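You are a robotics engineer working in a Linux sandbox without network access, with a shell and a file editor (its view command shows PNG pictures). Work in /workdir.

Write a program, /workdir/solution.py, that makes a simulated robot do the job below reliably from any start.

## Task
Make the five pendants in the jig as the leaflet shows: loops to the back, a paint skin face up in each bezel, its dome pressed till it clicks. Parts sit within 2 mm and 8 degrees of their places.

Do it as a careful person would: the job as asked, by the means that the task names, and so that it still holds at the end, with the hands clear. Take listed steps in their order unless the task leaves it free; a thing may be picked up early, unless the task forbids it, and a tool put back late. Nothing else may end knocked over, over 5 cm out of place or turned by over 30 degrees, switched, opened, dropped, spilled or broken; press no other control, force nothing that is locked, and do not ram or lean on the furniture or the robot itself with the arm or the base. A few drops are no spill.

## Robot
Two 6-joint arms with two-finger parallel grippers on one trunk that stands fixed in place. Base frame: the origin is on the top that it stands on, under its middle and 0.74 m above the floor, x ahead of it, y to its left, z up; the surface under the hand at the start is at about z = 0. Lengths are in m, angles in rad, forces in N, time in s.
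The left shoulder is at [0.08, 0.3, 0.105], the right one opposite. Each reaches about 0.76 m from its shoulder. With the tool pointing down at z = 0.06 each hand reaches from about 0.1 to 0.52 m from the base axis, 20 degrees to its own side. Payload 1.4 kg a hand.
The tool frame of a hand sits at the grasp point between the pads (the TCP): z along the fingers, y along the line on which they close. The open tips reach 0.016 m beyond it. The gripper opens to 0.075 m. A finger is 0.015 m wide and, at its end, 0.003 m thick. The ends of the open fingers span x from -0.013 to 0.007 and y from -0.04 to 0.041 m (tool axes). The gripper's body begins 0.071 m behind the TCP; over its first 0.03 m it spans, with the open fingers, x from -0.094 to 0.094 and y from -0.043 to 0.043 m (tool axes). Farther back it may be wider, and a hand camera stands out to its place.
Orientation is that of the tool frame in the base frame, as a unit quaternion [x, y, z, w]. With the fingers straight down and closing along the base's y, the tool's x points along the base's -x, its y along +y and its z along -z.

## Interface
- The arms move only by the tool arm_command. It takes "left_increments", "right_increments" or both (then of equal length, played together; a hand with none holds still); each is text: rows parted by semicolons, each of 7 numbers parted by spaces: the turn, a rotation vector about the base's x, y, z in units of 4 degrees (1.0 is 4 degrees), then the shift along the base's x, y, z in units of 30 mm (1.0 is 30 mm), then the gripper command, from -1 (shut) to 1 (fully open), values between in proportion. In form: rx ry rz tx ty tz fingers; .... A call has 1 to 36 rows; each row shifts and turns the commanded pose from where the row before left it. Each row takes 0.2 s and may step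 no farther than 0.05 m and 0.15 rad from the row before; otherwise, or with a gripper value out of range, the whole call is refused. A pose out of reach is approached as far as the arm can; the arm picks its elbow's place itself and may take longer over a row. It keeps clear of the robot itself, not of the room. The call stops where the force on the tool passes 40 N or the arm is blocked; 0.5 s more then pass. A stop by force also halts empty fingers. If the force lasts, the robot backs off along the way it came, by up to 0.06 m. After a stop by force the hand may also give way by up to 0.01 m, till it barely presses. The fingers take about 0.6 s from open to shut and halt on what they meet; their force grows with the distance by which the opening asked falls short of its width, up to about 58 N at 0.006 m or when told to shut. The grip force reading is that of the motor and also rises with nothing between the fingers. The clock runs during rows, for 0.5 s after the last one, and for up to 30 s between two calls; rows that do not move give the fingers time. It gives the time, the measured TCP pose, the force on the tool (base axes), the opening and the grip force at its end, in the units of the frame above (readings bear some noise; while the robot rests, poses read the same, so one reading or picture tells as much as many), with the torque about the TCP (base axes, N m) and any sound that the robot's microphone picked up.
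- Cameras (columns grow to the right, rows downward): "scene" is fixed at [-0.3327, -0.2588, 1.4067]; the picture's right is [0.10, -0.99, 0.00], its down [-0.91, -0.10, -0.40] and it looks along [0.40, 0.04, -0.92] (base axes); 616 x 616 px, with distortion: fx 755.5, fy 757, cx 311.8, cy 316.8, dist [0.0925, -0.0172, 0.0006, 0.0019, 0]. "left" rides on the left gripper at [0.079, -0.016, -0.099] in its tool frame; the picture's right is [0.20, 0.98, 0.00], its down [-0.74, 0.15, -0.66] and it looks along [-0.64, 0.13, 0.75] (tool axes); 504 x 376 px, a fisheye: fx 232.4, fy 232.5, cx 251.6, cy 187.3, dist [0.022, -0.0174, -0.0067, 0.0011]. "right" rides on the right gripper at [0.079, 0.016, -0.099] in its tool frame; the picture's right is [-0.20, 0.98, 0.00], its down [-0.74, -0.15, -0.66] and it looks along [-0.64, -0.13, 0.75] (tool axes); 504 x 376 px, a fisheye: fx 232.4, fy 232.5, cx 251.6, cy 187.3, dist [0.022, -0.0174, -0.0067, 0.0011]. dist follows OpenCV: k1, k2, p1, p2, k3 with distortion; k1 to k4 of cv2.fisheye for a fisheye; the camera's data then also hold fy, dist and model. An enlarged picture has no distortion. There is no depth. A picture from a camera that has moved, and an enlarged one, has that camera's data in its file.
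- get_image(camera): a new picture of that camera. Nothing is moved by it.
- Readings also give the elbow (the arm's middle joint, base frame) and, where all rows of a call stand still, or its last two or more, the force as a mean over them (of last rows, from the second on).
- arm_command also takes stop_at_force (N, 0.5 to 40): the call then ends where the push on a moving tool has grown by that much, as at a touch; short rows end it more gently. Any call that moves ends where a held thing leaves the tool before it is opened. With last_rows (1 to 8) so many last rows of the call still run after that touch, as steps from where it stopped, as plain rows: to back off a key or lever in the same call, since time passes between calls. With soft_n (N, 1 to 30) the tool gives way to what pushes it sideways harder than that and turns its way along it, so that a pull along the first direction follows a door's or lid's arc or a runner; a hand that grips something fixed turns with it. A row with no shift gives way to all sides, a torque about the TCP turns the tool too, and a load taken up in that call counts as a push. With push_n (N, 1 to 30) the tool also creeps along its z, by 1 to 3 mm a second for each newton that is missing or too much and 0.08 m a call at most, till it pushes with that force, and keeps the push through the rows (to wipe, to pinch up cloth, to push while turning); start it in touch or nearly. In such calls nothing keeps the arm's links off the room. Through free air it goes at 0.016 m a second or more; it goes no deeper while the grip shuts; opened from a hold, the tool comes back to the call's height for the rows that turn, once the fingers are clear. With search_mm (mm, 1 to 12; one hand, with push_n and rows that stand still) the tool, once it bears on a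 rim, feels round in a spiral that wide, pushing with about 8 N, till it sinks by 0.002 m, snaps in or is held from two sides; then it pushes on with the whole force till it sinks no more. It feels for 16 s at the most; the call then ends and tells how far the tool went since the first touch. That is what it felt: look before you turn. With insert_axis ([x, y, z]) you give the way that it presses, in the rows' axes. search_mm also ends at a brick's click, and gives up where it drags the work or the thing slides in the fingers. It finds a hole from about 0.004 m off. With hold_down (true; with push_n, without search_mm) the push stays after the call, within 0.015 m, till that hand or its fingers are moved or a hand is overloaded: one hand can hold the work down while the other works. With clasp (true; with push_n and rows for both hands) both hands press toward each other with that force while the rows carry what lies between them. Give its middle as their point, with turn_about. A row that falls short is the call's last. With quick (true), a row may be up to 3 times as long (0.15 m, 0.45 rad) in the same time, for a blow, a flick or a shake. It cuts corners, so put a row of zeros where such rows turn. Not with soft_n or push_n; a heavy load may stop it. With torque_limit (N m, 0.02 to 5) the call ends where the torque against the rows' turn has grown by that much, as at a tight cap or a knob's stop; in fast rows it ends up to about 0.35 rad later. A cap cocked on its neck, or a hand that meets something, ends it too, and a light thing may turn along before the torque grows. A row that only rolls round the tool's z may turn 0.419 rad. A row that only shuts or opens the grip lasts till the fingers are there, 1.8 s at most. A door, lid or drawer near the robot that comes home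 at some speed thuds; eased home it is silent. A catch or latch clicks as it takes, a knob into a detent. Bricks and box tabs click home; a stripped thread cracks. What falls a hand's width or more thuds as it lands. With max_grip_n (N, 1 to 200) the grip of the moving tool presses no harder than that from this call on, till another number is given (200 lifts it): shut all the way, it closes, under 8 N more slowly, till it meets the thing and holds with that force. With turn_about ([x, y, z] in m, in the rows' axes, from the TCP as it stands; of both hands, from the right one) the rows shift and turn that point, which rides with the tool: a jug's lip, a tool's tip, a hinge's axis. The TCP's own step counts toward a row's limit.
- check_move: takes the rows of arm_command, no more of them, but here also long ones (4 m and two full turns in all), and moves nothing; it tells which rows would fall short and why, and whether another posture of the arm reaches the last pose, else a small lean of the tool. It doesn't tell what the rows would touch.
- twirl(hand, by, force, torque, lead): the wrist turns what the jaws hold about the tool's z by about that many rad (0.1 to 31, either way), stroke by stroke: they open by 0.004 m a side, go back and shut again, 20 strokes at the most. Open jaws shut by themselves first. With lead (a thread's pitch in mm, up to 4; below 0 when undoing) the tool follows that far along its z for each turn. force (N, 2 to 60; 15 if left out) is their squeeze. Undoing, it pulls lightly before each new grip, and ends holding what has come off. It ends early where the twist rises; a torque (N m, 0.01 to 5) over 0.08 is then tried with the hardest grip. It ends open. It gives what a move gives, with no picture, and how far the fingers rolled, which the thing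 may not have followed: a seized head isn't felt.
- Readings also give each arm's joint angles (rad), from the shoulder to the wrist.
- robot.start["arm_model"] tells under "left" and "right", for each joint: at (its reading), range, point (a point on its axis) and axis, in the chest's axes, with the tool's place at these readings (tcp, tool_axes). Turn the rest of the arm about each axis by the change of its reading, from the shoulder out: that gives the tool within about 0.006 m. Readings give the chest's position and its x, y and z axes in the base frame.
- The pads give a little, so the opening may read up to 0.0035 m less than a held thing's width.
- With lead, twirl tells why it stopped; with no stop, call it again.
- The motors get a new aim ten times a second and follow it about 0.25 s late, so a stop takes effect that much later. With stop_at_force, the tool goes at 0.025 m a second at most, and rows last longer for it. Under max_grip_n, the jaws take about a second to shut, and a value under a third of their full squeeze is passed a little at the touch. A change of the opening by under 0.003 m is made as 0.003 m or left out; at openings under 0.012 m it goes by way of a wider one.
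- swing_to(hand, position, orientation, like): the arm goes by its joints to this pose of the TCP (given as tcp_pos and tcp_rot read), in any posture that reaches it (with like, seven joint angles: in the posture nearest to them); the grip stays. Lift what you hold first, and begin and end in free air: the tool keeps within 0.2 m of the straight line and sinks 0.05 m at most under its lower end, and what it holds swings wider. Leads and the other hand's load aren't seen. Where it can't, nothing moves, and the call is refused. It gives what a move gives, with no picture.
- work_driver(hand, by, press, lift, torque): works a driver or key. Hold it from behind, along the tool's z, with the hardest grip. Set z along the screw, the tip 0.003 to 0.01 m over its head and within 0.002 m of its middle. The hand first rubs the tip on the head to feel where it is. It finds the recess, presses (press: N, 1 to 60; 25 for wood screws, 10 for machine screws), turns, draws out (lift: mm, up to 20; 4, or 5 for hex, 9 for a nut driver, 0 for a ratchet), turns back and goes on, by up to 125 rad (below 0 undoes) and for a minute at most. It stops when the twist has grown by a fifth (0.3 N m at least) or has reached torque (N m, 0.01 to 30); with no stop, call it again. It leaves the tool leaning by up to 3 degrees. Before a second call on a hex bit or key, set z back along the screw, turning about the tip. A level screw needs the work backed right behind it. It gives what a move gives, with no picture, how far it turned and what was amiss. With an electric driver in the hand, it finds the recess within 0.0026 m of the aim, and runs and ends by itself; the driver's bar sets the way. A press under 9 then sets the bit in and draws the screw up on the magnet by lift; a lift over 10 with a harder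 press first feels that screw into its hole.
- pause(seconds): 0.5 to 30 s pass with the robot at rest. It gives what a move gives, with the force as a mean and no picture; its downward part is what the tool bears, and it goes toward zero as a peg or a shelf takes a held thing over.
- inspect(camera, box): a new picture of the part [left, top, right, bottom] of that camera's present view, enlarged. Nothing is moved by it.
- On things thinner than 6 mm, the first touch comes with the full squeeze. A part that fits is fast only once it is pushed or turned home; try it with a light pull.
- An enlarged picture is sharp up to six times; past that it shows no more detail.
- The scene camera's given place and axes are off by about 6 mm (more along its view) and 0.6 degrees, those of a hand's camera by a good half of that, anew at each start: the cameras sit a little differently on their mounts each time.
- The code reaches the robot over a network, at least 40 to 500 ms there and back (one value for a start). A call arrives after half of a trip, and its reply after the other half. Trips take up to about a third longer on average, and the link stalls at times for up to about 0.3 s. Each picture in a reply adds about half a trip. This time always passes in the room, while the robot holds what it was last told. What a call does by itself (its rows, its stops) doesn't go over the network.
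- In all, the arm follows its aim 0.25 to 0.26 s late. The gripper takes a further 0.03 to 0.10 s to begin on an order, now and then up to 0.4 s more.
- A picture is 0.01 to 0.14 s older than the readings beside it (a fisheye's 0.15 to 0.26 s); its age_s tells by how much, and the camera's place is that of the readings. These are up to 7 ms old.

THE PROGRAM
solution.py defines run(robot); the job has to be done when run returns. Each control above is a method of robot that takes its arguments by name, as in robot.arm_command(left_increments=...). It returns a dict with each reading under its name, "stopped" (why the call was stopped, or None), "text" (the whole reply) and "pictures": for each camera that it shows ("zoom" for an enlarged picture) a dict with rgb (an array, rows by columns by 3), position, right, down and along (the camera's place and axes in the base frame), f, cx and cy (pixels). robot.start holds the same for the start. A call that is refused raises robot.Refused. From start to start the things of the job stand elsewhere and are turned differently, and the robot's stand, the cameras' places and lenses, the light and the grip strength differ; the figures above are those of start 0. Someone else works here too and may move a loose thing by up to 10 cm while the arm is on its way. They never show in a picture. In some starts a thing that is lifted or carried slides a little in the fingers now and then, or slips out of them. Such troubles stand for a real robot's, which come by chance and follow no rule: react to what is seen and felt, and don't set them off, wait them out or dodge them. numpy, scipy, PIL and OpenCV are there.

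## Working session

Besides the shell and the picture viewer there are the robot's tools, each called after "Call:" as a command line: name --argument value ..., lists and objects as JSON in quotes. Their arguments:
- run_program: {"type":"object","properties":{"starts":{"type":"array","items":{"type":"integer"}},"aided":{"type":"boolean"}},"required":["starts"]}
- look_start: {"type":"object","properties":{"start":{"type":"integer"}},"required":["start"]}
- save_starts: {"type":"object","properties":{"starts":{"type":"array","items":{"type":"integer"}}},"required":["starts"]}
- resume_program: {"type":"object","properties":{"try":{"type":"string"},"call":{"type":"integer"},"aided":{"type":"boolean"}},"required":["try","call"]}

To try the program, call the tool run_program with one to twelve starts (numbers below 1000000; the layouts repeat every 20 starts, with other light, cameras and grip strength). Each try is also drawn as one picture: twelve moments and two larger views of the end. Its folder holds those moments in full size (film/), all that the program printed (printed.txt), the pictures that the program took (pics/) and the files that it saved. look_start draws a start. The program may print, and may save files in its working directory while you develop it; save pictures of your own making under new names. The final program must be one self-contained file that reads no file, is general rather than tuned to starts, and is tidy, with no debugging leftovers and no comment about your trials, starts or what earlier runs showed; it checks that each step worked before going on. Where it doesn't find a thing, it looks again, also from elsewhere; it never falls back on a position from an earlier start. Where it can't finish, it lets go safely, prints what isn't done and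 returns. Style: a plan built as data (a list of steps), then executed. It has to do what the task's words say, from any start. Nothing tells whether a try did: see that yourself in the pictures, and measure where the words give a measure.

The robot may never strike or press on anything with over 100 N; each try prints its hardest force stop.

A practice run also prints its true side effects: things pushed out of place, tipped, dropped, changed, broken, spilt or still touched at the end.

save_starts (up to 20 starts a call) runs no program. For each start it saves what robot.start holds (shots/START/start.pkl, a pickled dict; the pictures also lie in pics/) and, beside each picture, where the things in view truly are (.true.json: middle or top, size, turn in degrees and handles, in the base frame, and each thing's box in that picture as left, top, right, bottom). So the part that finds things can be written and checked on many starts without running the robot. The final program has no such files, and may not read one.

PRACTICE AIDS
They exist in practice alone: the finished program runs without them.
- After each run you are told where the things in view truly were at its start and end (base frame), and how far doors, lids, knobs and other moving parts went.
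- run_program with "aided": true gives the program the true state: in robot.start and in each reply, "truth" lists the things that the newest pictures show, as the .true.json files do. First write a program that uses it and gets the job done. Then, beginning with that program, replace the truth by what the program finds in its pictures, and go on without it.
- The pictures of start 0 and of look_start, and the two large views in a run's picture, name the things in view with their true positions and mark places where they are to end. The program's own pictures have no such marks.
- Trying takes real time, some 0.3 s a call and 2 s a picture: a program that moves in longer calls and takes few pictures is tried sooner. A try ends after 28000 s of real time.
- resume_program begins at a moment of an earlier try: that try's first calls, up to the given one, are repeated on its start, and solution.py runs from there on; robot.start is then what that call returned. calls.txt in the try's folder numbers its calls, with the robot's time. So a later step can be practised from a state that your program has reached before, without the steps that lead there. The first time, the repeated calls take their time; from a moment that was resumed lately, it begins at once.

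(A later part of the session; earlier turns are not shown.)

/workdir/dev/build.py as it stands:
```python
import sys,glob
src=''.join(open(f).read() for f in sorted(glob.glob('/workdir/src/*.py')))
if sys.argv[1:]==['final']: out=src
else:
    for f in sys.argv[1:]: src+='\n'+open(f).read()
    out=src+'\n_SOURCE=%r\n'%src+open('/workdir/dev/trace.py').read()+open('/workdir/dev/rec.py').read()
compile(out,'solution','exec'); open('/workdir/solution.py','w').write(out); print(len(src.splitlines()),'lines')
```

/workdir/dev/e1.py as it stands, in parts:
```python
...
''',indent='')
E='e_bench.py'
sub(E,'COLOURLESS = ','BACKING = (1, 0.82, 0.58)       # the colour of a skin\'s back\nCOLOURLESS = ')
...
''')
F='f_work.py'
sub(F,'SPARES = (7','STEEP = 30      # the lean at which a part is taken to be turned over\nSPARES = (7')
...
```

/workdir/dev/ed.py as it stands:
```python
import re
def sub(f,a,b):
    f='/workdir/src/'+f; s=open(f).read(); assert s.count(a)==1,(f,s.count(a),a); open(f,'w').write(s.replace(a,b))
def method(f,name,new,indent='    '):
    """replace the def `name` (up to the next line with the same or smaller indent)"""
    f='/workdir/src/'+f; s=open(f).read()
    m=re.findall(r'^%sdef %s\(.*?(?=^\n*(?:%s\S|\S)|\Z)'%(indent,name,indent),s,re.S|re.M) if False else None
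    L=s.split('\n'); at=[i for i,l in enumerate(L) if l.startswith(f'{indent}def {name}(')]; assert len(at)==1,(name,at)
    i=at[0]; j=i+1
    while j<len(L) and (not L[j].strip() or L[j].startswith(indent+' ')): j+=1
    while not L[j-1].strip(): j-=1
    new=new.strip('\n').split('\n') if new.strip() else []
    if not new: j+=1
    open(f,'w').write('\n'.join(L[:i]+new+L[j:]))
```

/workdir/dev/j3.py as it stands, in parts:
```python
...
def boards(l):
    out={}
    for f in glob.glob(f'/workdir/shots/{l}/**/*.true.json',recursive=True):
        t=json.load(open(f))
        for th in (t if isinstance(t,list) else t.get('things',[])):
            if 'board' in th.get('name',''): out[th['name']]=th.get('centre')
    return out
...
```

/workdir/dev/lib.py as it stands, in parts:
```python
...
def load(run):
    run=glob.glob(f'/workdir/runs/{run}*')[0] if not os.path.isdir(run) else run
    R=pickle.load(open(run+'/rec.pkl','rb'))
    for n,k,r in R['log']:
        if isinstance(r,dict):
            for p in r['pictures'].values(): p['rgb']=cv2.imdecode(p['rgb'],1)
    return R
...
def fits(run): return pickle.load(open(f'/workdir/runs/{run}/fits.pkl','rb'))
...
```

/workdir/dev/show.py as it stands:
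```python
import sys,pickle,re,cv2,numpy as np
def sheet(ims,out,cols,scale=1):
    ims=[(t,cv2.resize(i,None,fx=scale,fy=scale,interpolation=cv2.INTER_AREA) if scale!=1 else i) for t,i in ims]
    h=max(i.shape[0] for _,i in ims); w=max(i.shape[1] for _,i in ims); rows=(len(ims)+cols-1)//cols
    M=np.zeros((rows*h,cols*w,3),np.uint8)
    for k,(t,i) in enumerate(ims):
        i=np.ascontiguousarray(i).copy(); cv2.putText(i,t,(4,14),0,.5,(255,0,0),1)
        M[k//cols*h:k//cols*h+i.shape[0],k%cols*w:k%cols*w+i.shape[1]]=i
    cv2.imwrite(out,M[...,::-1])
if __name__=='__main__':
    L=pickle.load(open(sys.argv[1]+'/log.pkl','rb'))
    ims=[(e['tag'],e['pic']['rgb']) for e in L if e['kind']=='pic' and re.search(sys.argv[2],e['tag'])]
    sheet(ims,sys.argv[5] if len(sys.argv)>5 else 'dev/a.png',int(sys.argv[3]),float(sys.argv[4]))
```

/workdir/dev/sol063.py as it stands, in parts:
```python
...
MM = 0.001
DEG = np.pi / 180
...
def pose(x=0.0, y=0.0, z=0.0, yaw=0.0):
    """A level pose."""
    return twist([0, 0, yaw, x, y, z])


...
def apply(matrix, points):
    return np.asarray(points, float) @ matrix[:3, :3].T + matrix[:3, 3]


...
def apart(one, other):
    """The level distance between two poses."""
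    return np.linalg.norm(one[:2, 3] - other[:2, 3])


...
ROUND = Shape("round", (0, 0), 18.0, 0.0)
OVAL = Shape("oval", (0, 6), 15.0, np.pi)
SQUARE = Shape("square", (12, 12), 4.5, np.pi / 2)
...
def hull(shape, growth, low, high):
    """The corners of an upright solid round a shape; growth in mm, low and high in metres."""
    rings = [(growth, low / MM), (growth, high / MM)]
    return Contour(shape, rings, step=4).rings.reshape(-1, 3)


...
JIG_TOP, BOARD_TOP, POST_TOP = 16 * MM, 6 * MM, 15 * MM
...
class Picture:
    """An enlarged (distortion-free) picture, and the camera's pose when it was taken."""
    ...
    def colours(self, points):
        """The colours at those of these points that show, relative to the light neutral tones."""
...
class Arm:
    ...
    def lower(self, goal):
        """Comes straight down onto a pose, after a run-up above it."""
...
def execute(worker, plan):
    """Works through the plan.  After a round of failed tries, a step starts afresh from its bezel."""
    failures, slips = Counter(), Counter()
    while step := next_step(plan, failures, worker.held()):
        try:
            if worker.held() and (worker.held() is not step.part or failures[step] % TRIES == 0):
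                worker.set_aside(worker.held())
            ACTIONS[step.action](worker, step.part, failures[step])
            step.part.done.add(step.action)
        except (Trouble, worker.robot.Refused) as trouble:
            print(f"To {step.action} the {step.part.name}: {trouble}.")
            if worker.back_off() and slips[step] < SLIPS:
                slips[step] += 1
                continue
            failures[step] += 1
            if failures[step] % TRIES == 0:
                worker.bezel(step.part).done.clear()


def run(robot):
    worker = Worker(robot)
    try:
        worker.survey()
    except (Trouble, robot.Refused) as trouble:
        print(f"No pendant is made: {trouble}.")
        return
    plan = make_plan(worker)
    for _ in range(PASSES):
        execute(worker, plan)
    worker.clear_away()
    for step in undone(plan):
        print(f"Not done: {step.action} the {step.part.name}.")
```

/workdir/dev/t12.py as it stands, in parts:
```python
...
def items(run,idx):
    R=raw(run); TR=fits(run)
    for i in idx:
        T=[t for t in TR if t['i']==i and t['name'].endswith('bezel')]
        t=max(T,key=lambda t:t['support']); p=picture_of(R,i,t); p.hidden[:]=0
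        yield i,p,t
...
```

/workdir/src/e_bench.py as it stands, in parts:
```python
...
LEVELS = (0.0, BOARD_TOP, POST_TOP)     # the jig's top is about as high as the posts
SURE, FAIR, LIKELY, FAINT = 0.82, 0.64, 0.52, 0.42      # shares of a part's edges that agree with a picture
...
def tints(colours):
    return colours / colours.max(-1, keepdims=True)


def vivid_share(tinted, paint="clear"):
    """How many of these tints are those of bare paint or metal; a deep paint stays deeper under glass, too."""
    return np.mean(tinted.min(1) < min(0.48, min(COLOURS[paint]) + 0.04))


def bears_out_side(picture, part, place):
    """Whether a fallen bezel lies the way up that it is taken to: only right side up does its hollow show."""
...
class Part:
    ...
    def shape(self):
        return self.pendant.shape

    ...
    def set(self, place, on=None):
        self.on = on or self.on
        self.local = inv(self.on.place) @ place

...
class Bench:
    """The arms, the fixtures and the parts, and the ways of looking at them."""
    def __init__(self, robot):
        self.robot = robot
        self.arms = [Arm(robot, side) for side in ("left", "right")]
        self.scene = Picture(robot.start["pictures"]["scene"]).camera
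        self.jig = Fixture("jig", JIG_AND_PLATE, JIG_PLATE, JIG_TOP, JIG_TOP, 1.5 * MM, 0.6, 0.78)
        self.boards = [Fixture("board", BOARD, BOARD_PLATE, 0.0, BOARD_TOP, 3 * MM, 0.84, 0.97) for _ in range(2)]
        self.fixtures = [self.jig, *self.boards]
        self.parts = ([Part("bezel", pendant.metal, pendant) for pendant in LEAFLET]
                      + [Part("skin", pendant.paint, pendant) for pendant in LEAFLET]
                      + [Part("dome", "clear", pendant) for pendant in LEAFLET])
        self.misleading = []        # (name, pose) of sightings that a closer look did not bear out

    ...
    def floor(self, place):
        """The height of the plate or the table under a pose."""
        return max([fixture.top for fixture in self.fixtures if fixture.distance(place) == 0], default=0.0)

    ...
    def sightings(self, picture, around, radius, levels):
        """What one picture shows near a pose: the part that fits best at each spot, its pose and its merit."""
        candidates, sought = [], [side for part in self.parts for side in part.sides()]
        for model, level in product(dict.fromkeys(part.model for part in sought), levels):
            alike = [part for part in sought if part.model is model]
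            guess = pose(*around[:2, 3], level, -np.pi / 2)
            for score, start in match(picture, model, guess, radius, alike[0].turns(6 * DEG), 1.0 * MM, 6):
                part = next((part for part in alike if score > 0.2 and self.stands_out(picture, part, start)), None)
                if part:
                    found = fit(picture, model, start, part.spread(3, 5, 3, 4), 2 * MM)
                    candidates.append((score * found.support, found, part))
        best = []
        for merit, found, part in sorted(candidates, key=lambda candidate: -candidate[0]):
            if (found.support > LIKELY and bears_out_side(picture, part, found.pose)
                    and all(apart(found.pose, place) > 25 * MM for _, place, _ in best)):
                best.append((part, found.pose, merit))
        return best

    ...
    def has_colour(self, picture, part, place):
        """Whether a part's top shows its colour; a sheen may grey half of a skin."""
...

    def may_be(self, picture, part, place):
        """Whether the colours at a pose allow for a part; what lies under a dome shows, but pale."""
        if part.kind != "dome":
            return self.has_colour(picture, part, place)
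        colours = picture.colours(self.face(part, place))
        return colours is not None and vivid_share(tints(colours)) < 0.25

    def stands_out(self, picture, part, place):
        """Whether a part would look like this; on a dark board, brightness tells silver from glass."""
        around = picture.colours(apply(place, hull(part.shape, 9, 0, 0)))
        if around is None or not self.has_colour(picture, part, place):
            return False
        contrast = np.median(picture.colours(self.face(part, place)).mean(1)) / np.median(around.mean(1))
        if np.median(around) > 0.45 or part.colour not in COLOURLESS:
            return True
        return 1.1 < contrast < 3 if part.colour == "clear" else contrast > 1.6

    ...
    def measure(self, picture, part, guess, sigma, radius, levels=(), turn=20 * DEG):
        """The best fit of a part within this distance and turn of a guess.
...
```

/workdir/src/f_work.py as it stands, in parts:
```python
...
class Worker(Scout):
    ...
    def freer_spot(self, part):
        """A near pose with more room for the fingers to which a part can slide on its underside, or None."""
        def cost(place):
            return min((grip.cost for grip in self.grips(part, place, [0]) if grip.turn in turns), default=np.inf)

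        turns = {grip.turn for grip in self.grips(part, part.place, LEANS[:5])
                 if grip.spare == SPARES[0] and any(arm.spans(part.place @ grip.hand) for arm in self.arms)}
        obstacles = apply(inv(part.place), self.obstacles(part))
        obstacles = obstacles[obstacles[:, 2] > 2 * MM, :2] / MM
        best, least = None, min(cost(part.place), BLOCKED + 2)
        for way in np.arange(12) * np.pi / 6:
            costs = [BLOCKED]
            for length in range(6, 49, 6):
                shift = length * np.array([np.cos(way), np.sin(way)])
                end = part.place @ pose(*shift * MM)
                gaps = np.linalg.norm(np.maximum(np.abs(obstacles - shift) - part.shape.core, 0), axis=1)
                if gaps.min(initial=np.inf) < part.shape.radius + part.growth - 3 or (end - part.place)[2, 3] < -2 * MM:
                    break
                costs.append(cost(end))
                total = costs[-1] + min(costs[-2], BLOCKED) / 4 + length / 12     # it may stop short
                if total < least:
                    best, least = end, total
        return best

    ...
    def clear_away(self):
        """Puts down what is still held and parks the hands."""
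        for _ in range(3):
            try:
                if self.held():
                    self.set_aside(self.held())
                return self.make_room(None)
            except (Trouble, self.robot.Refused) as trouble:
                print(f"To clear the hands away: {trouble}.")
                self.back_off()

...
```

```bash
cd /workdir/dev && cat > j5.py <<'E'
from lib import *
import sys
S={'ro':ROUND,'ov':OVAL,'sq':SQUARE}
def con(p,shape,place):
    face=p.colours(apply(place, np.vstack([hull(shape,-i,5*MM,5*MM) for i in (3,6,9)]))); around=p.colours(apply(place,hull(shape,9,0,0)))
    if face is None or around is None: return None
    f=np.median(face.mean(1)); return f/np.percentile(around.mean(1),25), f/np.median(around.mean(1))
runs=[r for r in sorted(glob.glob('/workdir/runs/0[3456]*_start*'))[::-1] if os.path.exists(r+'/fits.pkl') and os.path.exists(r+'/rec.pkl')]
seen=set(); k=int(sys.argv[1]); n=0
for r in runs:
    s=int(r.split('start')[-1])
    if s in seen: continue
    TR=pickle.load(open(r+'/fits.pkl','rb'))
    if len(TR)<300: continue
    seen.add(s); n+=1
    if n%2!=k: continue
    R=pickle.load(open(r+'/rec.pkl','rb'))
    jig=[t['pose'] for t in TR if t['support']>.8 and t['name'].lower().startswith('jig')]
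    if not jig: continue
    jig=jig[-1]; best={}
    for t in TR:
        if 'dome' in t['name'] and t['support']>.75 and abs(t['pose'][2,3]-.015)<.007 and apart(t['pose'],jig)>.14:
            key=(t['i'],tuple((t['pose'][:2,3]/.03).round()))
            if t['support']>best.get(key,{'support':0})['support']: best[key]=t
    vals={'s':[],'h':[]}
    for (i,_),t in best.items():
        if R['log'][i][0]!='inspect': continue
        d=dict(list(R['log'][i][2]['pictures'].values())[0])
        if d['f']>1000 and d['position'][2]<.5: continue
        d['rgb']=cv2.imdecode(d['rgb'],1); p=Picture(d); p.camera=t['camera']
        p.hidden=np.frombuffer(zlib.decompress(t['hidden']),np.uint8).reshape(p.hidden.shape)
        c=con(p,S[t['name'][:2]],t['pose'])
        if c: vals['s' if d['position'][2]>.5 else 'h'].append(c)
    print(s,{q:(len(v),np.min(v,0).round(2).tolist()) for q,v in vals.items() if v},flush=True)
E
export OMP_NUM_THREADS=1; (timeout 70 python3 j5.py 0 > j5a.txt 2>&1 &); timeout 70 python3 j5.py 1 > j5b.txt 2>&1; cat j5a.txt j5b.txt | head -70
```

```text
159 {'s': (2, [1.4900000095367432, 1.4199999570846558]), 'h': (7, [1.440000057220459, 1.3899999856948853])}
155 {'s': (2, [1.4199999570846558, 1.3700000047683716]), 'h': (12, [1.440000057220459, 1.399999976158142])}
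150 {'s': (5, [1.340000033378601, 1.2999999523162842]), 'h': (10, [1.3700000047683716, 1.3200000524520874])}
145 {'h': (10, [1.399999976158142, 1.3300000429153442])}
142 {'s': (4, [1.559999942779541, 1.5199999809265137]), 'h': (5, [1.590000033378601, 1.5099999904632568])}
140 {'s': (2, [1.4199999570846558, 1.3899999856948853]), 'h': (9, [1.3899999856948853, 1.3300000429153442])}
0 {}
1 {'h': (12, [1.2699999809265137, 0.5099999904632568])}
197 {'s': (2, [1.7899999618530273, 1.6399999856948853]), 'h': (14, [1.4700000286102295, 1.3899999856948853])}
138 {'s': (5, [1.399999976158142, 1.3300000429153442]), 'h': (5, [1.559999942779541, 1.4800000190734863])}
135 {'s': (2, [1.6299999952316284, 1.5399999618530273]), 'h': (5, [1.440000057220459, 1.3799999952316284])}
125 {'h': (11, [1.4199999570846558, 1.3200000524520874])}
122 {'s': (4, [1.5099999904632568, 1.4800000190734863]), 'h': (5, [1.559999942779541, 1.4800000190734863])}
113 {'s': (3, [1.4600000381469727, 1.399999976158142]), 'h': (5, [1.409999966621399, 1.3600000143051147])}
111 {'s': (2, [1.4800000190734863, 1.440000057220459]), 'h': (5, [1.440000057220459, 1.350000023841858])}
108 {'s': (2, [1.4299999475479126, 1.3799999952316284]), 'h': (7, [1.4900000095367432, 1.3700000047683716])}
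106 {'s': (2, [1.4199999570846558, 1.3799999952316284]), 'h': (11, [1.3899999856948853, 1.309999942779541])}
103 {'s': (1, [1.6699999570846558, 1.590000033378601]), 'h': (10, [1.4900000095367432, 1.4299999475479126])}
101 {'h': (10, [1.2899999618530273, 1.2400000095367432])}
97 {'s': (2, [1.4700000286102295, 1.4199999570846558]), 'h': (12, [1.4600000381469727, 1.2999999523162842])}
90 {'s': (2, [1.6699999570846558, 1.559999942779541]), 'h': (11, [1.399999976158142, 1.350000023841858])}
83 {'s': (1, [1.4500000476837158, 1.4299999475479126]), 'h': (3, [1.5399999618530273, 1.4199999570846558])}
80 {'s': (2, [1.3799999952316284, 1.3200000524520874]), 'h': (10, [1.3799999952316284, 1.3300000429153442])}
73 {'h': (1, [0.9300000071525574, 0.7799999713897705])}
72 {}
71 {'s': (3, [1.3899999856948853, 1.350000023841858]), 'h': (10, [1.3600000143051147, 1.3200000524520874])}
66 {'s': (2, [1.4299999475479126, 1.3799999952316284]), 'h': (11, [1.3600000143051147, 1.3200000524520874])}
61 {'s': (2, [1.4299999475479126, 1.3799999952316284]), 'h': (9, [1.2599999904632568, 1.2200000286102295])}
78 {'s': (8, [1.4900000095367432, 1.4700000286102295]), 'h': (11, [1.4900000095367432, 1.409999966621399])}
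63 {'s': (5, [1.4600000381469727, 1.409999966621399]), 'h': (13, [1.5, 1.4299999475479126])}
59 {'s': (5, [1.350000023841858, 1.3300000429153442]), 'h': (5, [1.399999976158142, 1.340000033378601])}
53 {'s': (1, [1.559999942779541, 1.5]), 'h': (12, [1.3799999952316284, 1.3300000429153442])}
51 {'s': (2, [1.5399999618530273, 1.4500000476837158]), 'h': (8, [1.399999976158142, 1.3600000143051147])}
45 {'s': (1, [1.909999966621399, 1.840000033378601]), 'h': (11, [1.399999976158142, 1.3300000429153442])}
57 {'h': (12, [1.4500000476837158, 1.340000033378601])}
55 {'s': (5, [1.3899999856948853, 1.3600000143051147]), 'h': (9, [1.4299999475479126, 1.3899999856948853])}
49 {'s': (4, [1.3700000047683716, 1.3200000524520874]), 'h': (34, [0.5099999904632568, 0.5099999904632568])}
46 {'s': (5, [1.350000023841858, 1.2899999618530273]), 'h': (8, [1.3899999856948853, 1.350000023841858])}
41 {'s': (3, [1.4299999475479126, 1.3799999952316284]), 'h': (7, [1.2799999713897705, 1.2300000190734863])}
217 {'s': (1, [1.909999966621399, 1.6699999570846558]), 'h': (13, [1.4500000476837158, 1.3899999856948853])}
158 {'s': (1, [1.4199999570846558, 1.350000023841858]), 'h': (12, [1.4800000190734863, 1.409999966621399])}
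152 {'s': (4, [1.440000057220459, 1.3700000047683716]), 'h': (5, [1.3600000143051147, 1.2799999713897705])}
146 {'s': (2, [1.4199999570846558, 1.3799999952316284]), 'h': (8, [1.3899999856948853, 1.3300000429153442])}
143 {'s': (1, [1.4700000286102295, 1.440000057220459]), 'h': (8, [1.5099999904632568, 1.4199999570846558])}
141 {'s': (3, [1.4800000190734863, 1.409999966621399]), 'h': (5, [1.2699999809265137, 1.2300000190734863])}
6 {'h': (6, [1.4500000476837158, 0.6700000166893005])}
4 {}
177 {}
157 {'s': (5, [1.5099999904632568, 1.440000057220459]), 'h': (18, [1.440000057220459, 1.3700000047683716])}
137 {'s': (2, [1.399999976158142, 1.309999942779541]), 'h': (24, [0.5199999809265137, 0.49000000953674316])}
130 {'s': (2, [1.4600000381469727, 1.409999966621399]), 'h': (11, [1.3700000047683716, 1.309999942779541])}
123 {'s': (1, [1.5299999713897705, 1.5]), 'h': (8, [1.5499999523162842, 1.4299999475479126])}
117 {'s': (1, [1.4500000476837158, 1.399999976158142]), 'h': (27, [1.0, 0.9300000071525574])}
112 {'s': (3, [1.4299999475479126, 1.3700000047683716]), 'h': (5, [1.340000033378601, 1.2599999904632568])}
109 {'s': (3, [1.3899999856948853, 1.3300000429153442]), 'h': (9, [1.3899999856948853, 1.350000023841858])}
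107 {'s': (2, [1.4299999475479126, 1.3899999856948853]), 'h': (7, [1.4700000286102295, 1.3899999856948853])}
104 {'s': (2, [1.4900000095367432, 1.4199999570846558]), 'h': (7, [1.4700000286102295, 1.4199999570846558])}
102 {'s': (4, [1.559999942779541, 1.5099999904632568]), 'h': (5, [1.5399999618530273, 1.4600000381469727])}
98 {'s': (5, [1.4500000476837158, 1.3899999856948853]), 'h': (11, [1.4700000286102295, 1.3899999856948853])}
95 {'s': (1, [1.5499999523162842, 1.4700000286102295]), 'h': (9, [1.4800000190734863, 1.3899999856948853])}
85 {'s': (4, [1.5, 1.4199999570846558]), 'h': (8, [1.4500000476837158, 1.3799999952316284])}
82 {'s': (5, [1.5399999618530273, 1.4900000095367432]), 'h': (9, [1.4500000476837158, 1.3799999952316284])}
74 {'h': (1, [1.5499999523162842, 1.3600000143051147])}
70 {}
76 {'s': (10, [1.440000057220459, 1.399999976158142]), 'h': (32, [1.0800000429153442, 0.8299999833106995])}
67 {'s': (2, [1.4500000476837158, 1.399999976158142]), 'h': (6, [1.5, 1.409999966621399])}
65 {'s': (2, [1.409999966621399, 1.3600000143051147]), 'h': (8, [1.4199999570846558, 1.3700000047683716])}
62 {'s': (5, [1.5700000524520874, 1.5099999904632568]), 'h': (5, [1.5800000429153442, 1.4900000095367432])}
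69 {'s': (3, [1.3899999856948853, 1.3200000524520874]), 'h': (9, [1.399999976158142, 1.350000023841858])}
60 {'s': (1, [1.5499999523162842, 1.5099999904632568]), 'h': (9, [1.409999966621399, 1.340000033378601])}
```

```bash
cd /workdir/dev && cat > e.py <<'E'
from ed import *
sub('e_bench.py','''    def may_be(self, picture, part, place):''','''    def is_dull(self, picture, part, place):
        """Whether a dome lacks the gleam that glass has on a board; a board's bare corner fits a square, too."""
        if part.kind != "dome" or self.floor(place) != BOARD_TOP:
            return False
        face, around = map(picture.colours, (self.face(part, place), apply(place, hull(part.shape, 9, 0, 0))))
        return face is None or around is None or np.median(face.mean(1)) < 1.15 * np.percentile(around.mean(1), 25)

    def may_be(self, picture, part, place):''')
sub('e_bench.py','''        return colours is not None and vivid_share(tints(colours)) < 0.25
''','''        return colours is not None and vivid_share(tints(colours)) < 0.25 and not self.is_dull(picture, part, place)
''')
sub('e_bench.py',"if around is None or not self.has_colour(picture, part, place):","if around is None or not self.has_colour(picture, part, place) or self.is_dull(picture, part, place):")
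sub('e_bench.py','''        self.robot = robot
        self.arms =''','''        self.robot = robot
        self.mishaps = (Trouble, robot.Refused, ValueError, IndexError, cv2.error)      # they end a try, not the job
        self.arms =''')
sub('f_work.py',"except (Trouble, self.robot.Refused) as trouble:","except self.mishaps as trouble:")
sub('g_plan.py',"except (Trouble, worker.robot.Refused) as trouble:","except worker.mishaps as trouble:")
sub('g_plan.py',"except (Trouble, robot.Refused) as trouble:","except worker.mishaps as trouble:")
E
python3 e.py; cd .. && python3 dev/build.py final && cp solution.py dev/sol063.py && cd dev && cat > j4.py <<'E'
from j231 import *
import pickle
run='063_start229'
class R: Refused=KeyError
r=R(); r.start=pickle.load(open('/workdir/shots/9/start.pkl','rb'))
b=Bench(r); b.jig.place=pose(.265,-.28,JIG_TOP,-np.pi/2); b.boards[0].place=pose(.24,.01,0,-71*DEG); b.boards[1].place=pose(.19,-.54,0,-94*DEG)
def contrast(picture,part,place):
    around=picture.colours(apply(place,hull(part.shape,9,0,0))); face=picture.colours(b.face(part,place))
    return None if around is None or face is None else round(float(np.median(face.mean(1))/np.percentile(around.mean(1),25)),2)
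for n,spot in (('367',(0.2,0.09)),('371',(0.25,-0.05)),('374',(0.186,-0.49))):
    p=Picture(load(run,n))
    print(n,round(p.faint,2))
    for part,place,merit in b.sightings(p,pose(*spot),0.1,[POST_TOP,BOARD_TOP/2]):
        print('   ',part.name,place[:3,3].round(3),round(merit,2),contrast(p,part,place),b.floor(place))
sq=[q for q in b.parts if q.name=='clear square dome'][0]; rd=[q for q in b.parts if q.name=='clear round dome'][0]
for n,part,at in (('556',sq,(0.233,0.127)),('560',sq,(0.233,0.127)),('587',sq,(0.233,0.127)),('592',sq,(0.233,0.127)),('613',sq,(0.233,0.127)),('484',sq,(0.141,-0.591)),('518',rd,(0.135,-0.661))):
    p=Picture(load(run,n)); part.on=b.jig
    f=b.measure(p,part,pose(*at,POST_TOP,-np.pi/2),(1,10,10,1.5),24*MM,LEVELS)
    print(n,f.pose[:3,3].round(3),round(f.support,2),f.count,contrast(p,part,f.pose),b.floor(f.pose))
E
OMP_NUM_THREADS=1 python3 j4.py; python3 lint.py | grep -v "'x'\|'y'"
```

```text
2199 lines
367 2.25
371 2.19
    clear square dome [ 0.311 -0.108  0.005] 0.24 1.02 0.006
374 1.91
    pink round skin [ 0.234 -0.438  0.019] 0.73 2.15 0.006
    clear square dome [ 0.161 -0.425  0.018] 0.73 1.51 0.006
    clear oval dome [ 0.211 -0.58   0.004] 0.67 1.58 0.006
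    clear round dome [ 0.148 -0.496  0.013] 0.61 1.54 0.006
    clear square dome [ 0.134 -0.568  0.006] 0.57 1.43 0.006
556 [0.233 0.127 0.015] 0.0 0 2.24 0.006
560 [0.233 0.127 0.015] 0.0 0 2.49 0.006
587 [0.233 0.127 0.015] 0.0 0 2.48 0.006
592 [0.233 0.127 0.015] 0.0 0 3.46 0.006
613 [0.233 0.127 0.015] 0.0 0 2.64 0.006
484 [ 0.149 -0.572  0.012] 0.82 100 1.46 0.006
518 [ 0.145 -0.641  0.009] 0.89 92 1.48 0.006
unused top []
shadow fit {'normal'}
unused local edges ['eye']
shadow pixel_size {'point'}
undefined set()
1834 120 if gaps.min(initial=np.inf) < part.shape.radius + part.growth - 3 or (end - part
triple blanks 0
```

```bash
cd /workdir/dev && cat > e.py <<'E'
from ed import *
sub('e_bench.py','''            if (found.support > LIKELY and bears_out_side(picture, part, found.pose)
                    and all(apart(found.pose, place) > 25 * MM for _, place, _ in best)):''','''            if (found.support > LIKELY and all(apart(found.pose, place) > 25 * MM for _, place, _ in best)
                    and bears_out_side(picture, part, found.pose) and not self.is_dull(picture, part, found.pose)):''')
sub('f_work.py','''                gaps = np.linalg.norm(np.maximum(np.abs(obstacles - shift) - part.shape.core, 0), axis=1)
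                if gaps.min(initial=np.inf) < part.shape.radius + part.growth - 3 or''','''                gaps = np.linalg.norm(np.maximum(np.abs(obstacles - shift) - part.shape.core, 0), axis=1)
                if any(gaps < part.shape.radius + part.growth - 3) or''')
E
python3 e.py; cd .. && python3 dev/build.py final && cp solution.py dev/sol063.py && cd dev && OMP_NUM_THREADS=1 python3 j4.py | head -4; cd .. && mkdir -p keep/064 && cp src/*.py keep/064/ && python3 dev/build.py
```

```text
2199 lines
367 2.25
371 2.19
374 1.91
    pink round skin [ 0.234 -0.438  0.019] 0.73 2.15 0.006
2199 lines
```

Call:
run_program --starts '[220,229,231,237,235,238,243,245,241]' --aided false

```text
start 220: the program ran to its end; ended at 909 s after 501 calls; force stops 0; side effects: none; picture: runs/064_start220/film.png
truly, at the start (base frame, m): round bezel middle [0.184, -0.075, 0.02], turned -101.0 degrees; round paint skin middle [0.204, -0.432, 0.016], turned -93.0 degrees; oval bezel middle [0.253, 0.122, 0.02], turned -115.0 degrees; oval paint skin middle [0.296, 0.034, 0.016], turned -114.0 degrees; round bezel middle [0.254, -0.1, 0.02], turned -105.0 degrees; round paint skin middle [0.319, 0.1, 0.016], turned -109.0 degrees; square bezel middle [0.207, -0.009, 0.02], turned -102.0 degrees; square paint skin middle [0.213, -0.501, 0.016], turned -78.0 degrees; square bezel middle [0.229, 0.056, 0.02], turned -121.0 degrees; square paint skin middle [0.273, -0.032, 0.016], turned -99.0 degrees; round glass dome middle [0.139, -0.51, 0.021], turned -91.0 degrees; oval glass dome middle [0.222, -0.571, 0.021], turned -87.0 degrees; round glass dome middle [0.157, -0.649, 0.021], turned -83.0 degrees; square glass dome middle [0.131, -0.441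, 0.021], turned -79.0 degrees; square glass dome middle [0.148, -0.58, 0.021], turned -75.0 degrees; leaflet middle [0.506, -0.311, 0.133], turned -98.0 degrees
truly, at the end (base frame, m): round bezel middle [0.234, -0.216, 0.021], turned -90.0 degrees; round paint skin middle [0.231, -0.216, 0.019], turned -93.0 degrees; oval bezel middle [0.235, -0.28, 0.021], turned -91.0 degrees; oval paint skin middle [0.231, -0.28, 0.019], turned -92.0 degrees; round bezel middle [0.235, -0.344, 0.021], turned -91.0 degrees; round paint skin middle [0.23, -0.344, 0.019], turned -139.0 degrees; square bezel middle [0.297, -0.246, 0.021], turned -91.0 degrees; square paint skin middle [0.293, -0.246, 0.019], turned -90.0 degrees; square bezel middle [0.297, -0.314, 0.021], turned -91.0 degrees; square paint skin middle [0.292, -0.314, 0.019], turned 180.0 degrees; round glass dome middle [0.23, -0.216, 0.027], turned -90.0 degrees; oval glass dome middle [0.23, -0.28, 0.027], turned -91.0 degrees; round glass dome middle [0.231, -0.344, 0.027], turned -84.0 degrees; square glass dome middle [0.293, -0.246, 0.027], turned -89.0 degrees; square glass dome middle [0.293, -0.314, 0.027], turned -90.0 degrees; leaflet middle [0.506, -0.311, 0.133], turned -98.0 degrees

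start 229: the program ran to its end; ended at 1146 s after 527 calls; force stops 0; side effects: none; picture: runs/064_start229/film.png
truly, at the start (base frame, m): round bezel middle [0.234, -0.094, 0.02], turned -63.0 degrees; round paint skin middle [0.225, -0.457, 0.016], turned -104.0 degrees; oval bezel middle [0.167, 0.104, 0.02], turned -77.0 degrees; oval paint skin middle [0.255, 0.061, 0.016], turned -76.0 degrees; round bezel middle [0.304, -0.07, 0.02], turned -67.0 degrees; round paint skin middle [0.233, 0.127, 0.016], turned -71.0 degrees; square bezel middle [0.211, -0.028, 0.02], turned -64.0 degrees; square paint skin middle [0.22, -0.527, 0.016], turned -89.0 degrees; square bezel middle [0.189, 0.037, 0.02], turned -83.0 degrees; square paint skin middle [0.278, -0.006, 0.016], turned -61.0 degrees; round glass dome middle [0.146, -0.521, 0.021], turned -102.0 degrees; oval glass dome middle [0.214, -0.596, 0.021], turned -98.0 degrees; round glass dome middle [0.135, -0.661, 0.021], turned -94.0 degrees; square glass dome middle [0.151, -0.451, 0.021], turned -90.0 degrees; square glass dome middle [0.141, -0.591, 0.021], turned -86.0 degrees; leaflet middle [0.5, -0.312, 0.133], turned -96.0 degrees
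truly, at the end (base frame, m): round bezel middle [0.234, -0.216, 0.021], turned -90.0 degrees; round paint skin middle [0.23, -0.216, 0.019], turned -101.0 degrees; oval bezel middle [0.234, -0.28, 0.021], turned -90.0 degrees; oval paint skin middle [0.23, -0.28, 0.019], turned -92.0 degrees; round bezel middle [0.235, -0.344, 0.021], turned -90.0 degrees; round paint skin middle [0.231, -0.345, 0.019], turned -30.0 degrees; square bezel middle [0.297, -0.246, 0.021], turned -91.0 degrees; square paint skin middle [0.292, -0.246, 0.019], turned -92.0 degrees; square bezel middle [0.297, -0.314, 0.021], turned -91.0 degrees; square paint skin middle [0.293, -0.315, 0.019], turned -91.0 degrees; round glass dome middle [0.231, -0.344, 0.027], turned -101.0 degrees; oval glass dome middle [0.23, -0.28, 0.027], turned -90.0 degrees; round glass dome middle [0.23, -0.216, 0.027], turned -95.0 degrees; square glass dome middle [0.293, -0.314, 0.027], turned -91.0 degrees; square glass dome middle [0.293, -0.246, 0.027], turned -91.0 degrees; leaflet middle [0.5, -0.312, 0.133], turned -96.0 degrees

start 231: the program ran to its end; ended at 919 s after 496 calls; force stops 0; side effects: none; picture: runs/064_start231/film.png
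truly, at the start (base frame, m): round bezel middle [0.172, -0.139, 0.02], turned -64.0 degrees; round paint skin middle [0.252, -0.445, 0.016], turned -120.0 degrees; oval bezel middle [0.109, 0.06, 0.02], turned -78.0 degrees; oval paint skin middle [0.197, 0.015, 0.016], turned -77.0 degrees; round bezel middle [0.243, -0.116, 0.02], turned -68.0 degrees; round paint skin middle [0.175, 0.082, 0.016], turned -72.0 degrees; square bezel middle [0.151, -0.072, 0.02], turned -65.0 degrees; square paint skin middle [0.228, -0.511, 0.016], turned -105.0 degrees; square bezel middle [0.13, -0.007, 0.02], turned -84.0 degrees; square paint skin middle [0.218, -0.051, 0.016], turned -62.0 degrees; round glass dome middle [0.159, -0.485, 0.021], turned -118.0 degrees; oval glass dome middle [0.204, -0.576, 0.021], turned -114.0 degrees; round glass dome middle [0.11, -0.616, 0.021], turned -110.0 degrees; square glass dome middle [0.183, -0.419, 0.021], turned -106.0 degrees; square glass dome middle [0.134, -0.55, 0.021], turned -102.0 degrees; dome board middle [0.181, -0.531, 0.008], turned -110.0 degrees
truly, at the end (base frame, m): round bezel middle [0.234, -0.216, 0.021], turned -91.0 degrees; round paint skin middle [0.23, -0.216, 0.019], turned -121.0 degrees; oval bezel middle [0.235, -0.28, 0.021], turned -91.0 degrees; oval paint skin middle [0.23, -0.28, 0.019], turned -92.0 degrees; round bezel middle [0.234, -0.344, 0.021], turned -90.0 degrees; round paint skin middle [0.23, -0.344, 0.019], turned -57.0 degrees; square bezel middle [0.297, -0.246, 0.021], turned -90.0 degrees; square paint skin middle [0.292, -0.246, 0.019], turned -90.0 degrees; square bezel middle [0.297, -0.314, 0.021], turned -90.0 degrees; square paint skin middle [0.293, -0.314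, 0.019], turned -91.0 degrees; round glass dome middle [0.23, -0.344, 0.027], turned -117.0 degrees; oval glass dome middle [0.231, -0.28, 0.027], turned -90.0 degrees; round glass dome middle [0.23, -0.216, 0.027], turned -112.0 degrees; square glass dome middle [0.293, -0.246, 0.027], turned -90.0 degrees; square glass dome middle [0.293, -0.314, 0.027], turned -90.0 degrees; leaflet middle [0.474, -0.368, 0.133], turned -90.0 degrees

start 237: the program ran to its end; ended at 1426 s after 808 calls; force stops 0; side effects: none; picture: runs/064_start237/film.png
truly, at the start (base frame, m): round bezel middle [0.26, 0.088, 0.02], turned -81.0 degrees; round paint skin middle [0.231, -0.274, 0.016], turned -101.0 degrees; oval bezel middle [0.259, 0.297, 0.02], turned -95.0 degrees; oval paint skin middle [0.329, 0.228, 0.016], turned -94.0 degrees; round bezel middle [0.335, 0.089, 0.02], turned -85.0 degrees; round paint skin middle [0.329, 0.298, 0.016], turned -89.0 degrees; square bezel middle [0.26, 0.158, 0.02], turned -82.0 degrees; square paint skin middle [0.229, -0.344, 0.016], turned -86.0 degrees; square bezel middle [0.259, 0.227, 0.02], turned -101.0 degrees; square paint skin middle [0.33, 0.158, 0.016], turned -79.0 degrees; round glass dome middle [0.155, -0.342, 0.021], turned -99.0 degrees; oval glass dome middle [0.228, -0.414, 0.021], turned -95.0 degrees; round glass dome middle [0.152, -0.482, 0.021], turned -91.0 degrees; square glass dome middle [0.154, -0.412, 0.021], turned -83.0 degrees; leaflet middle [0.517, -0.176, 0.133], turned -95.0 degrees; bezel board middle [0.292, 0.193, 0.008], turned -89.0 degrees
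truly, at the end (base frame, m): round bezel middle [0.234, -0.016, 0.021], turned -90.0 degrees; round paint skin middle [0.23, -0.016, 0.019], turned -101.0 degrees; oval bezel middle [0.234, -0.08, 0.021], turned -91.0 degrees; oval paint skin middle [0.231, -0.08, 0.019], turned -90.0 degrees; round bezel middle [0.234, -0.144, 0.021], turned -89.0 degrees; round paint skin middle [0.23, -0.144, 0.019], turned -37.0 degrees; square bezel middle [0.297, -0.046, 0.021], turned -91.0 degrees; square paint skin middle [0.292, -0.046, 0.019], turned -91.0 degrees; square bezel middle [0.297, -0.114, 0.021], turned -89.0 degrees; square paint skin middle [0.293, -0.114, 0.019], turned -180.0 degrees; round glass dome middle [0.23, -0.016, 0.027], turned -39.0 degrees; oval glass dome middle [0.23, -0.08, 0.027], turned -90.0 degrees; round glass dome middle [0.23, -0.144, 0.027], turned -90.0 degrees; square glass dome middle [0.292, -0.114, 0.027], turned -179.0 degrees; square glass dome middle [0.292, -0.046, 0.027], turned -92.0 degrees; bezel board middle [0.292, 0.193, 0.008], turned -89.0 degrees
To seat the blue round skin: the left hand does not settle where it should.
To seat the clear square dome: the right hand cannot make out the board.

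start 235: the program ran to its end; ended at 1269 s after 651 calls; force stops 0; side effects: none; picture: runs/064_start235/film.png
truly, at the start (base frame, m): round bezel middle [0.178, 0.129, 0.02], turned -84.0 degrees; round paint skin middle [0.266, -0.259, 0.016], turned -109.0 degrees; oval bezel middle [0.185, 0.338, 0.02], turned -98.0 degrees; oval paint skin middle [0.253, 0.266, 0.016], turned -97.0 degrees; round bezel middle [0.252, 0.126, 0.02], turned -88.0 degrees; round paint skin middle [0.255, 0.336, 0.016], turned -92.0 degrees; square bezel middle [0.18, 0.199, 0.02], turned -85.0 degrees; square paint skin middle [0.255, -0.328, 0.016], turned -94.0 degrees; square bezel middle [0.183, 0.268, 0.02], turned -104.0 degrees; square paint skin middle [0.25, 0.196, 0.016], turned -82.0 degrees; oval glass dome middle [0.244, -0.397, 0.021], turned -103.0 degrees; round glass dome middle [0.16, -0.455, 0.021], turned -99.0 degrees; square glass dome middle [0.193, -0.248, 0.021], turned -95.0 degrees; square glass dome middle [0.171, -0.386, 0.021], turned -91.0 degrees; bezel board middle [0.214, 0.233, 0.008], turned -92.0 degrees; dome board middle [0.213, -0.357, 0.008], turned -99.0 degrees
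truly, at the end (base frame, m): round bezel middle [0.235, -0.016, 0.021], turned -89.0 degrees; round paint skin middle [0.23, -0.016, 0.019], turned -109.0 degrees; oval bezel middle [0.234, -0.08, 0.021], turned -92.0 degrees; oval paint skin middle [0.23, -0.08, 0.019], turned -91.0 degrees; round bezel middle [0.235, -0.144, 0.021], turned -89.0 degrees; round paint skin middle [0.231, -0.144, 0.019], turned -48.0 degrees; square bezel middle [0.297, -0.046, 0.021], turned -90.0 degrees; square paint skin middle [0.292, -0.046, 0.019], turned -88.0 degrees; square bezel middle [0.297, -0.114, 0.021], turned -90.0 degrees; square paint skin middle [0.293, -0.114, 0.019], turned 180.0 degrees; round glass dome middle [0.23, -0.016, 0.027], turned -63.0 degrees; oval glass dome middle [0.23, -0.08, 0.027], turned -91.0 degrees; round glass dome middle [0.23, -0.144, 0.027], turned -100.0 degrees; square glass dome middle [0.292, -0.046, 0.027], turned -89.0 degrees; square glass dome middle [0.293, -0.114, 0.027], turned 0.0 degrees; dome board middle [0.213, -0.357, 0.008], turned -99.0 degrees
To seat the silver square bezel: the left arm was halted: stopped in row 18 (left hand): the held th
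To seat the purple square skin: the left hand does not settle where it should.

start 238: the program ran to its end; ended at 870 s after 453 calls; force stops 0; side effects: none; picture: runs/064_start238/film.png
truly, at the start (base frame, m): round bezel middle [0.208, 0.183, 0.02], turned -99.0 degrees; round paint skin middle [0.309, -0.263, 0.016], turned -123.0 degrees; oval bezel middle [0.268, 0.383, 0.02], turned -113.0 degrees; oval paint skin middle [0.315, 0.296, 0.016], turned -112.0 degrees; round bezel middle [0.279, 0.161, 0.02], turned -103.0 degrees; round paint skin middle [0.335, 0.363, 0.016], turned -107.0 degrees; square bezel middle [0.228, 0.25, 0.02], turned -100.0 degrees; square paint skin middle [0.282, -0.328, 0.016], turned -108.0 degrees; square bezel middle [0.248, 0.315, 0.02], turned -119.0 degrees; square paint skin middle [0.295, 0.229, 0.016], turned -97.0 degrees; round glass dome middle [0.214, -0.299, 0.021], turned -121.0 degrees; oval glass dome middle [0.255, -0.392, 0.021], turned -117.0 degrees; round glass dome middle [0.16, -0.429, 0.021], turned -113.0 degrees; square glass dome middle [0.241, -0.235, 0.021], turned -109.0 degrees; square glass dome middle [0.187, -0.364, 0.021], turned -105.0 degrees; bezel board middle [0.27, 0.273, 0.008], turned -107.0 degrees
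truly, at the end (base frame, m): round bezel middle [0.234, 0.034, 0.021], turned -90.0 degrees; round paint skin middle [0.23, 0.034, 0.019], turned -119.0 degrees; oval bezel middle [0.234, -0.03, 0.021], turned -91.0 degrees; oval paint skin middle [0.23, -0.03, 0.019], turned 90.0 degrees; round bezel middle [0.235, -0.094, 0.021], turned -93.0 degrees; round paint skin middle [0.231, -0.094, 0.019], turned -168.0 degrees; square bezel middle [0.297, 0.004, 0.021], turned -90.0 degrees; square paint skin middle [0.292, 0.004, 0.019], turned -92.0 degrees; square bezel middle [0.297, -0.064, 0.021], turned -90.0 degrees; square paint skin middle [0.292, -0.064, 0.019], turned -178.0 degrees; round glass dome middle [0.23, 0.034, 0.027], turned -87.0 degrees; oval glass dome middle [0.23, -0.03, 0.027], turned -90.0 degrees; round glass dome middle [0.231, -0.094, 0.027], turned -112.0 degrees; square glass dome middle [0.292, 0.004, 0.027], turned -91.0 degrees; square glass dome middle [0.292, -0.064, 0.027], turned -180.0 degrees; bezel board middle [0.27, 0.273, 0.008], turned -107.0 degrees

start 243: the program ran to its end; ended at 981 s after 494 calls; force stops 0; side effects: none; picture: runs/064_start243/film.png
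truly, at the start (base frame, m): round bezel middle [0.185, 0.155, 0.02], turned -85.0 degrees; round paint skin middle [0.274, -0.234, 0.016], turned -103.0 degrees; oval bezel middle [0.194, 0.364, 0.02], turned -99.0 degrees; oval paint skin middle [0.261, 0.291, 0.016], turned -98.0 degrees; round bezel middle [0.259, 0.152, 0.02], turned -89.0 degrees; round paint skin middle [0.264, 0.361, 0.016], turned -93.0 degrees; square bezel middle [0.188, 0.225, 0.02], turned -86.0 degrees; square paint skin middle [0.271, -0.304, 0.016], turned -88.0 degrees; square bezel middle [0.191, 0.294, 0.02], turned -105.0 degrees; square paint skin middle [0.258, 0.222, 0.016], turned -83.0 degrees; round glass dome middle [0.197, -0.301, 0.021], turned -101.0 degrees; oval glass dome middle [0.267, -0.374, 0.021], turned -97.0 degrees; round glass dome middle [0.19, -0.44, 0.021], turned -93.0 degrees; square glass dome middle [0.2, -0.231, 0.021], turned -89.0 degrees; square glass dome middle [0.194, -0.37, 0.021], turned -85.0 degrees; dome board middle [0.232, -0.337, 0.008], turned -93.0 degrees
truly, at the end (base frame, m): round bezel middle [0.234, 0.034, 0.021], turned -90.0 degrees; round paint skin middle [0.23, 0.034, 0.019], turned -104.0 degrees; oval bezel middle [0.234, -0.03, 0.021], turned -90.0 degrees; oval paint skin middle [0.23, -0.03, 0.019], turned -89.0 degrees; round bezel middle [0.234, -0.094, 0.021], turned -91.0 degrees; round paint skin middle [0.231, -0.094, 0.019], turned -152.0 degrees; square bezel middle [0.297, 0.004, 0.021], turned -92.0 degrees; square paint skin middle [0.292, 0.004, 0.019], turned -92.0 degrees; square bezel middle [0.297, -0.064, 0.021], turned -91.0 degrees; square paint skin middle [0.292, -0.064, 0.019], turned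 -179.0 degrees; round glass dome middle [0.23, 0.034, 0.027], turned -73.0 degrees; oval glass dome middle [0.23, -0.03, 0.027], turned -87.0 degrees; round glass dome middle [0.23, -0.094, 0.027], turned -96.0 degrees; square glass dome middle [0.293, 0.004, 0.027], turned -91.0 degrees; square glass dome middle [0.293, -0.064, 0.027], turned -1.0 degrees; dome board middle [0.232, -0.337, 0.008], turned -93.0 degrees

start 245: the program ran to its end; ended at 1068 s after 591 calls; force stops 0; side effects: none; picture: runs/064_start245/film.png
truly, at the start (base frame, m): round bezel middle [0.236, -0.011, 0.02], turned -57.0 degrees; round paint skin middle [0.332, -0.378, 0.016], turned -122.0 degrees; oval bezel middle [0.147, 0.178, 0.02], turned -71.0 degrees; oval paint skin middle [0.24, 0.145, 0.016], turned -70.0 degrees; round bezel middle [0.303, 0.02, 0.02], turned -61.0 degrees; round paint skin middle [0.21, 0.208, 0.016], turned -65.0 degrees; square bezel middle [0.206, 0.052, 0.02], turned -58.0 degrees; square paint skin middle [0.306, -0.443, 0.016], turned -107.0 degrees; square bezel middle [0.177, 0.114, 0.02], turned -77.0 degrees; square paint skin middle [0.27, 0.081, 0.016], turned -55.0 degrees; round glass dome middle [0.237, -0.415, 0.021], turned -120.0 degrees; oval glass dome middle [0.28, -0.508, 0.021], turned -116.0 degrees; round glass dome middle [0.185, -0.545, 0.021], turned -112.0 degrees; square glass dome middle [0.263, -0.35, 0.021], turned -108.0 degrees; square glass dome middle [0.211, -0.48, 0.021], turned -104.0 degrees; dome board middle [0.258, -0.461, 0.008], turned -112.0 degrees
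truly, at the end (base frame, m): round bezel middle [0.235, -0.116, 0.021], turned -90.0 degrees; round paint skin middle [0.231, -0.116, 0.019], turned -122.0 degrees; oval bezel middle [0.235, -0.18, 0.021], turned -90.0 degrees; oval paint skin middle [0.23, -0.18, 0.019], turned -91.0 degrees; round bezel middle [0.235, -0.244, 0.021], turned -89.0 degrees; round paint skin middle [0.231, -0.244, 0.019], turned -64.0 degrees; square bezel middle [0.297, -0.146, 0.021], turned -90.0 degrees; square paint skin middle [0.292, -0.146, 0.019], turned -90.0 degrees; square bezel middle [0.297, -0.214, 0.021], turned -90.0 degrees; square paint skin middle [0.293, -0.214, 0.019], turned -92.0 degrees; round glass dome middle [0.231, -0.116, 0.027], turned -119.0 degrees; oval glass dome middle [0.23, -0.18, 0.027], turned -90.0 degrees; round glass dome middle [0.231, -0.244, 0.027], turned -112.0 degrees; square glass dome middle [0.292, -0.146, 0.027], turned -90.0 degrees; square glass dome middle [0.293, -0.214, 0.027], turned -92.0 degrees; dome board middle [0.258, -0.462, 0.008], turned -112.0 degrees
To seat the silver round bezel: the right arm was halted: stopped in row 12 (right hand): the held t
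To seat the orange square skin: the right arm was halted: stopped in row 7 (right hand): the held th
To seat the orange square skin: the right arm was halted: stopped in row 5 (right hand): the held th
To seat the clear square dome: the right arm was halted: stopped in row 4 (right hand): the held thi

start 241: the program ran to its end; ended at 878 s after 487 calls; force stops 0; side effects: none; picture: runs/064_start241/film.png
truly, at the start (base frame, m): round bezel middle [0.193, -0.127, 0.02], turned -61.0 degrees; round paint skin middle [0.242, -0.449, 0.016], turned -124.0 degrees; oval bezel middle [0.118, 0.068, 0.02], turned -75.0 degrees; oval paint skin middle [0.208, 0.028, 0.016], turned -74.0 degrees; round bezel middle [0.262, -0.101, 0.02], turned -65.0 degrees; round paint skin middle [0.183, 0.094, 0.016], turned -69.0 degrees; square bezel middle [0.168, -0.062, 0.02], turned -62.0 degrees; square paint skin middle [0.214, -0.513, 0.016], turned -109.0 degrees; square bezel middle [0.143, 0.002, 0.02], turned -81.0 degrees; square paint skin middle [0.234, -0.037, 0.016], turned -59.0 degrees; round glass dome middle [0.146, -0.483, 0.021], turned -122.0 degrees; oval glass dome middle [0.185, -0.577, 0.021], turned -118.0 degrees; round glass dome middle [0.089, -0.611, 0.021], turned -114.0 degrees; square glass dome middle [0.174, -0.419, 0.021], turned -110.0 degrees; square glass dome middle [0.118, -0.547, 0.021], turned -106.0 degrees; leaflet middle [0.502, -0.167, 0.133], turned -90.0 degrees
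truly, at the end (base frame, m): round bezel middle [0.235, -0.216, 0.021], turned -90.0 degrees; round paint skin middle [0.231, -0.216, 0.019], turned -126.0 degrees; oval bezel middle [0.235, -0.28, 0.021], turned -92.0 degrees; oval paint skin middle [0.23, -0.28, 0.019], turned -93.0 degrees; round bezel middle [0.235, -0.344, 0.021], turned -90.0 degrees; round paint skin middle [0.231, -0.344, 0.019], turned -86.0 degrees; square bezel middle [0.297, -0.246, 0.021], turned -90.0 degrees; square paint skin middle [0.292, -0.246, 0.019], turned -89.0 degrees; square bezel middle [0.297, -0.314, 0.021], turned -90.0 degrees; square paint skin middle [0.292, -0.314, 0.019], turned -91.0 degrees; round glass dome middle [0.231, -0.216, 0.027], turned -121.0 degrees; oval glass dome middle [0.231, -0.28, 0.027], turned -91.0 degrees; round glass dome middle [0.231, -0.344, 0.027], turned -99.0 degrees; square glass dome middle [0.293, -0.246, 0.027], turned -90.0 degrees; square glass dome middle [0.293, -0.314, 0.027], turned -91.0 degrees; leaflet middle [0.502, -0.167, 0.133], turned -90.0 degrees
```

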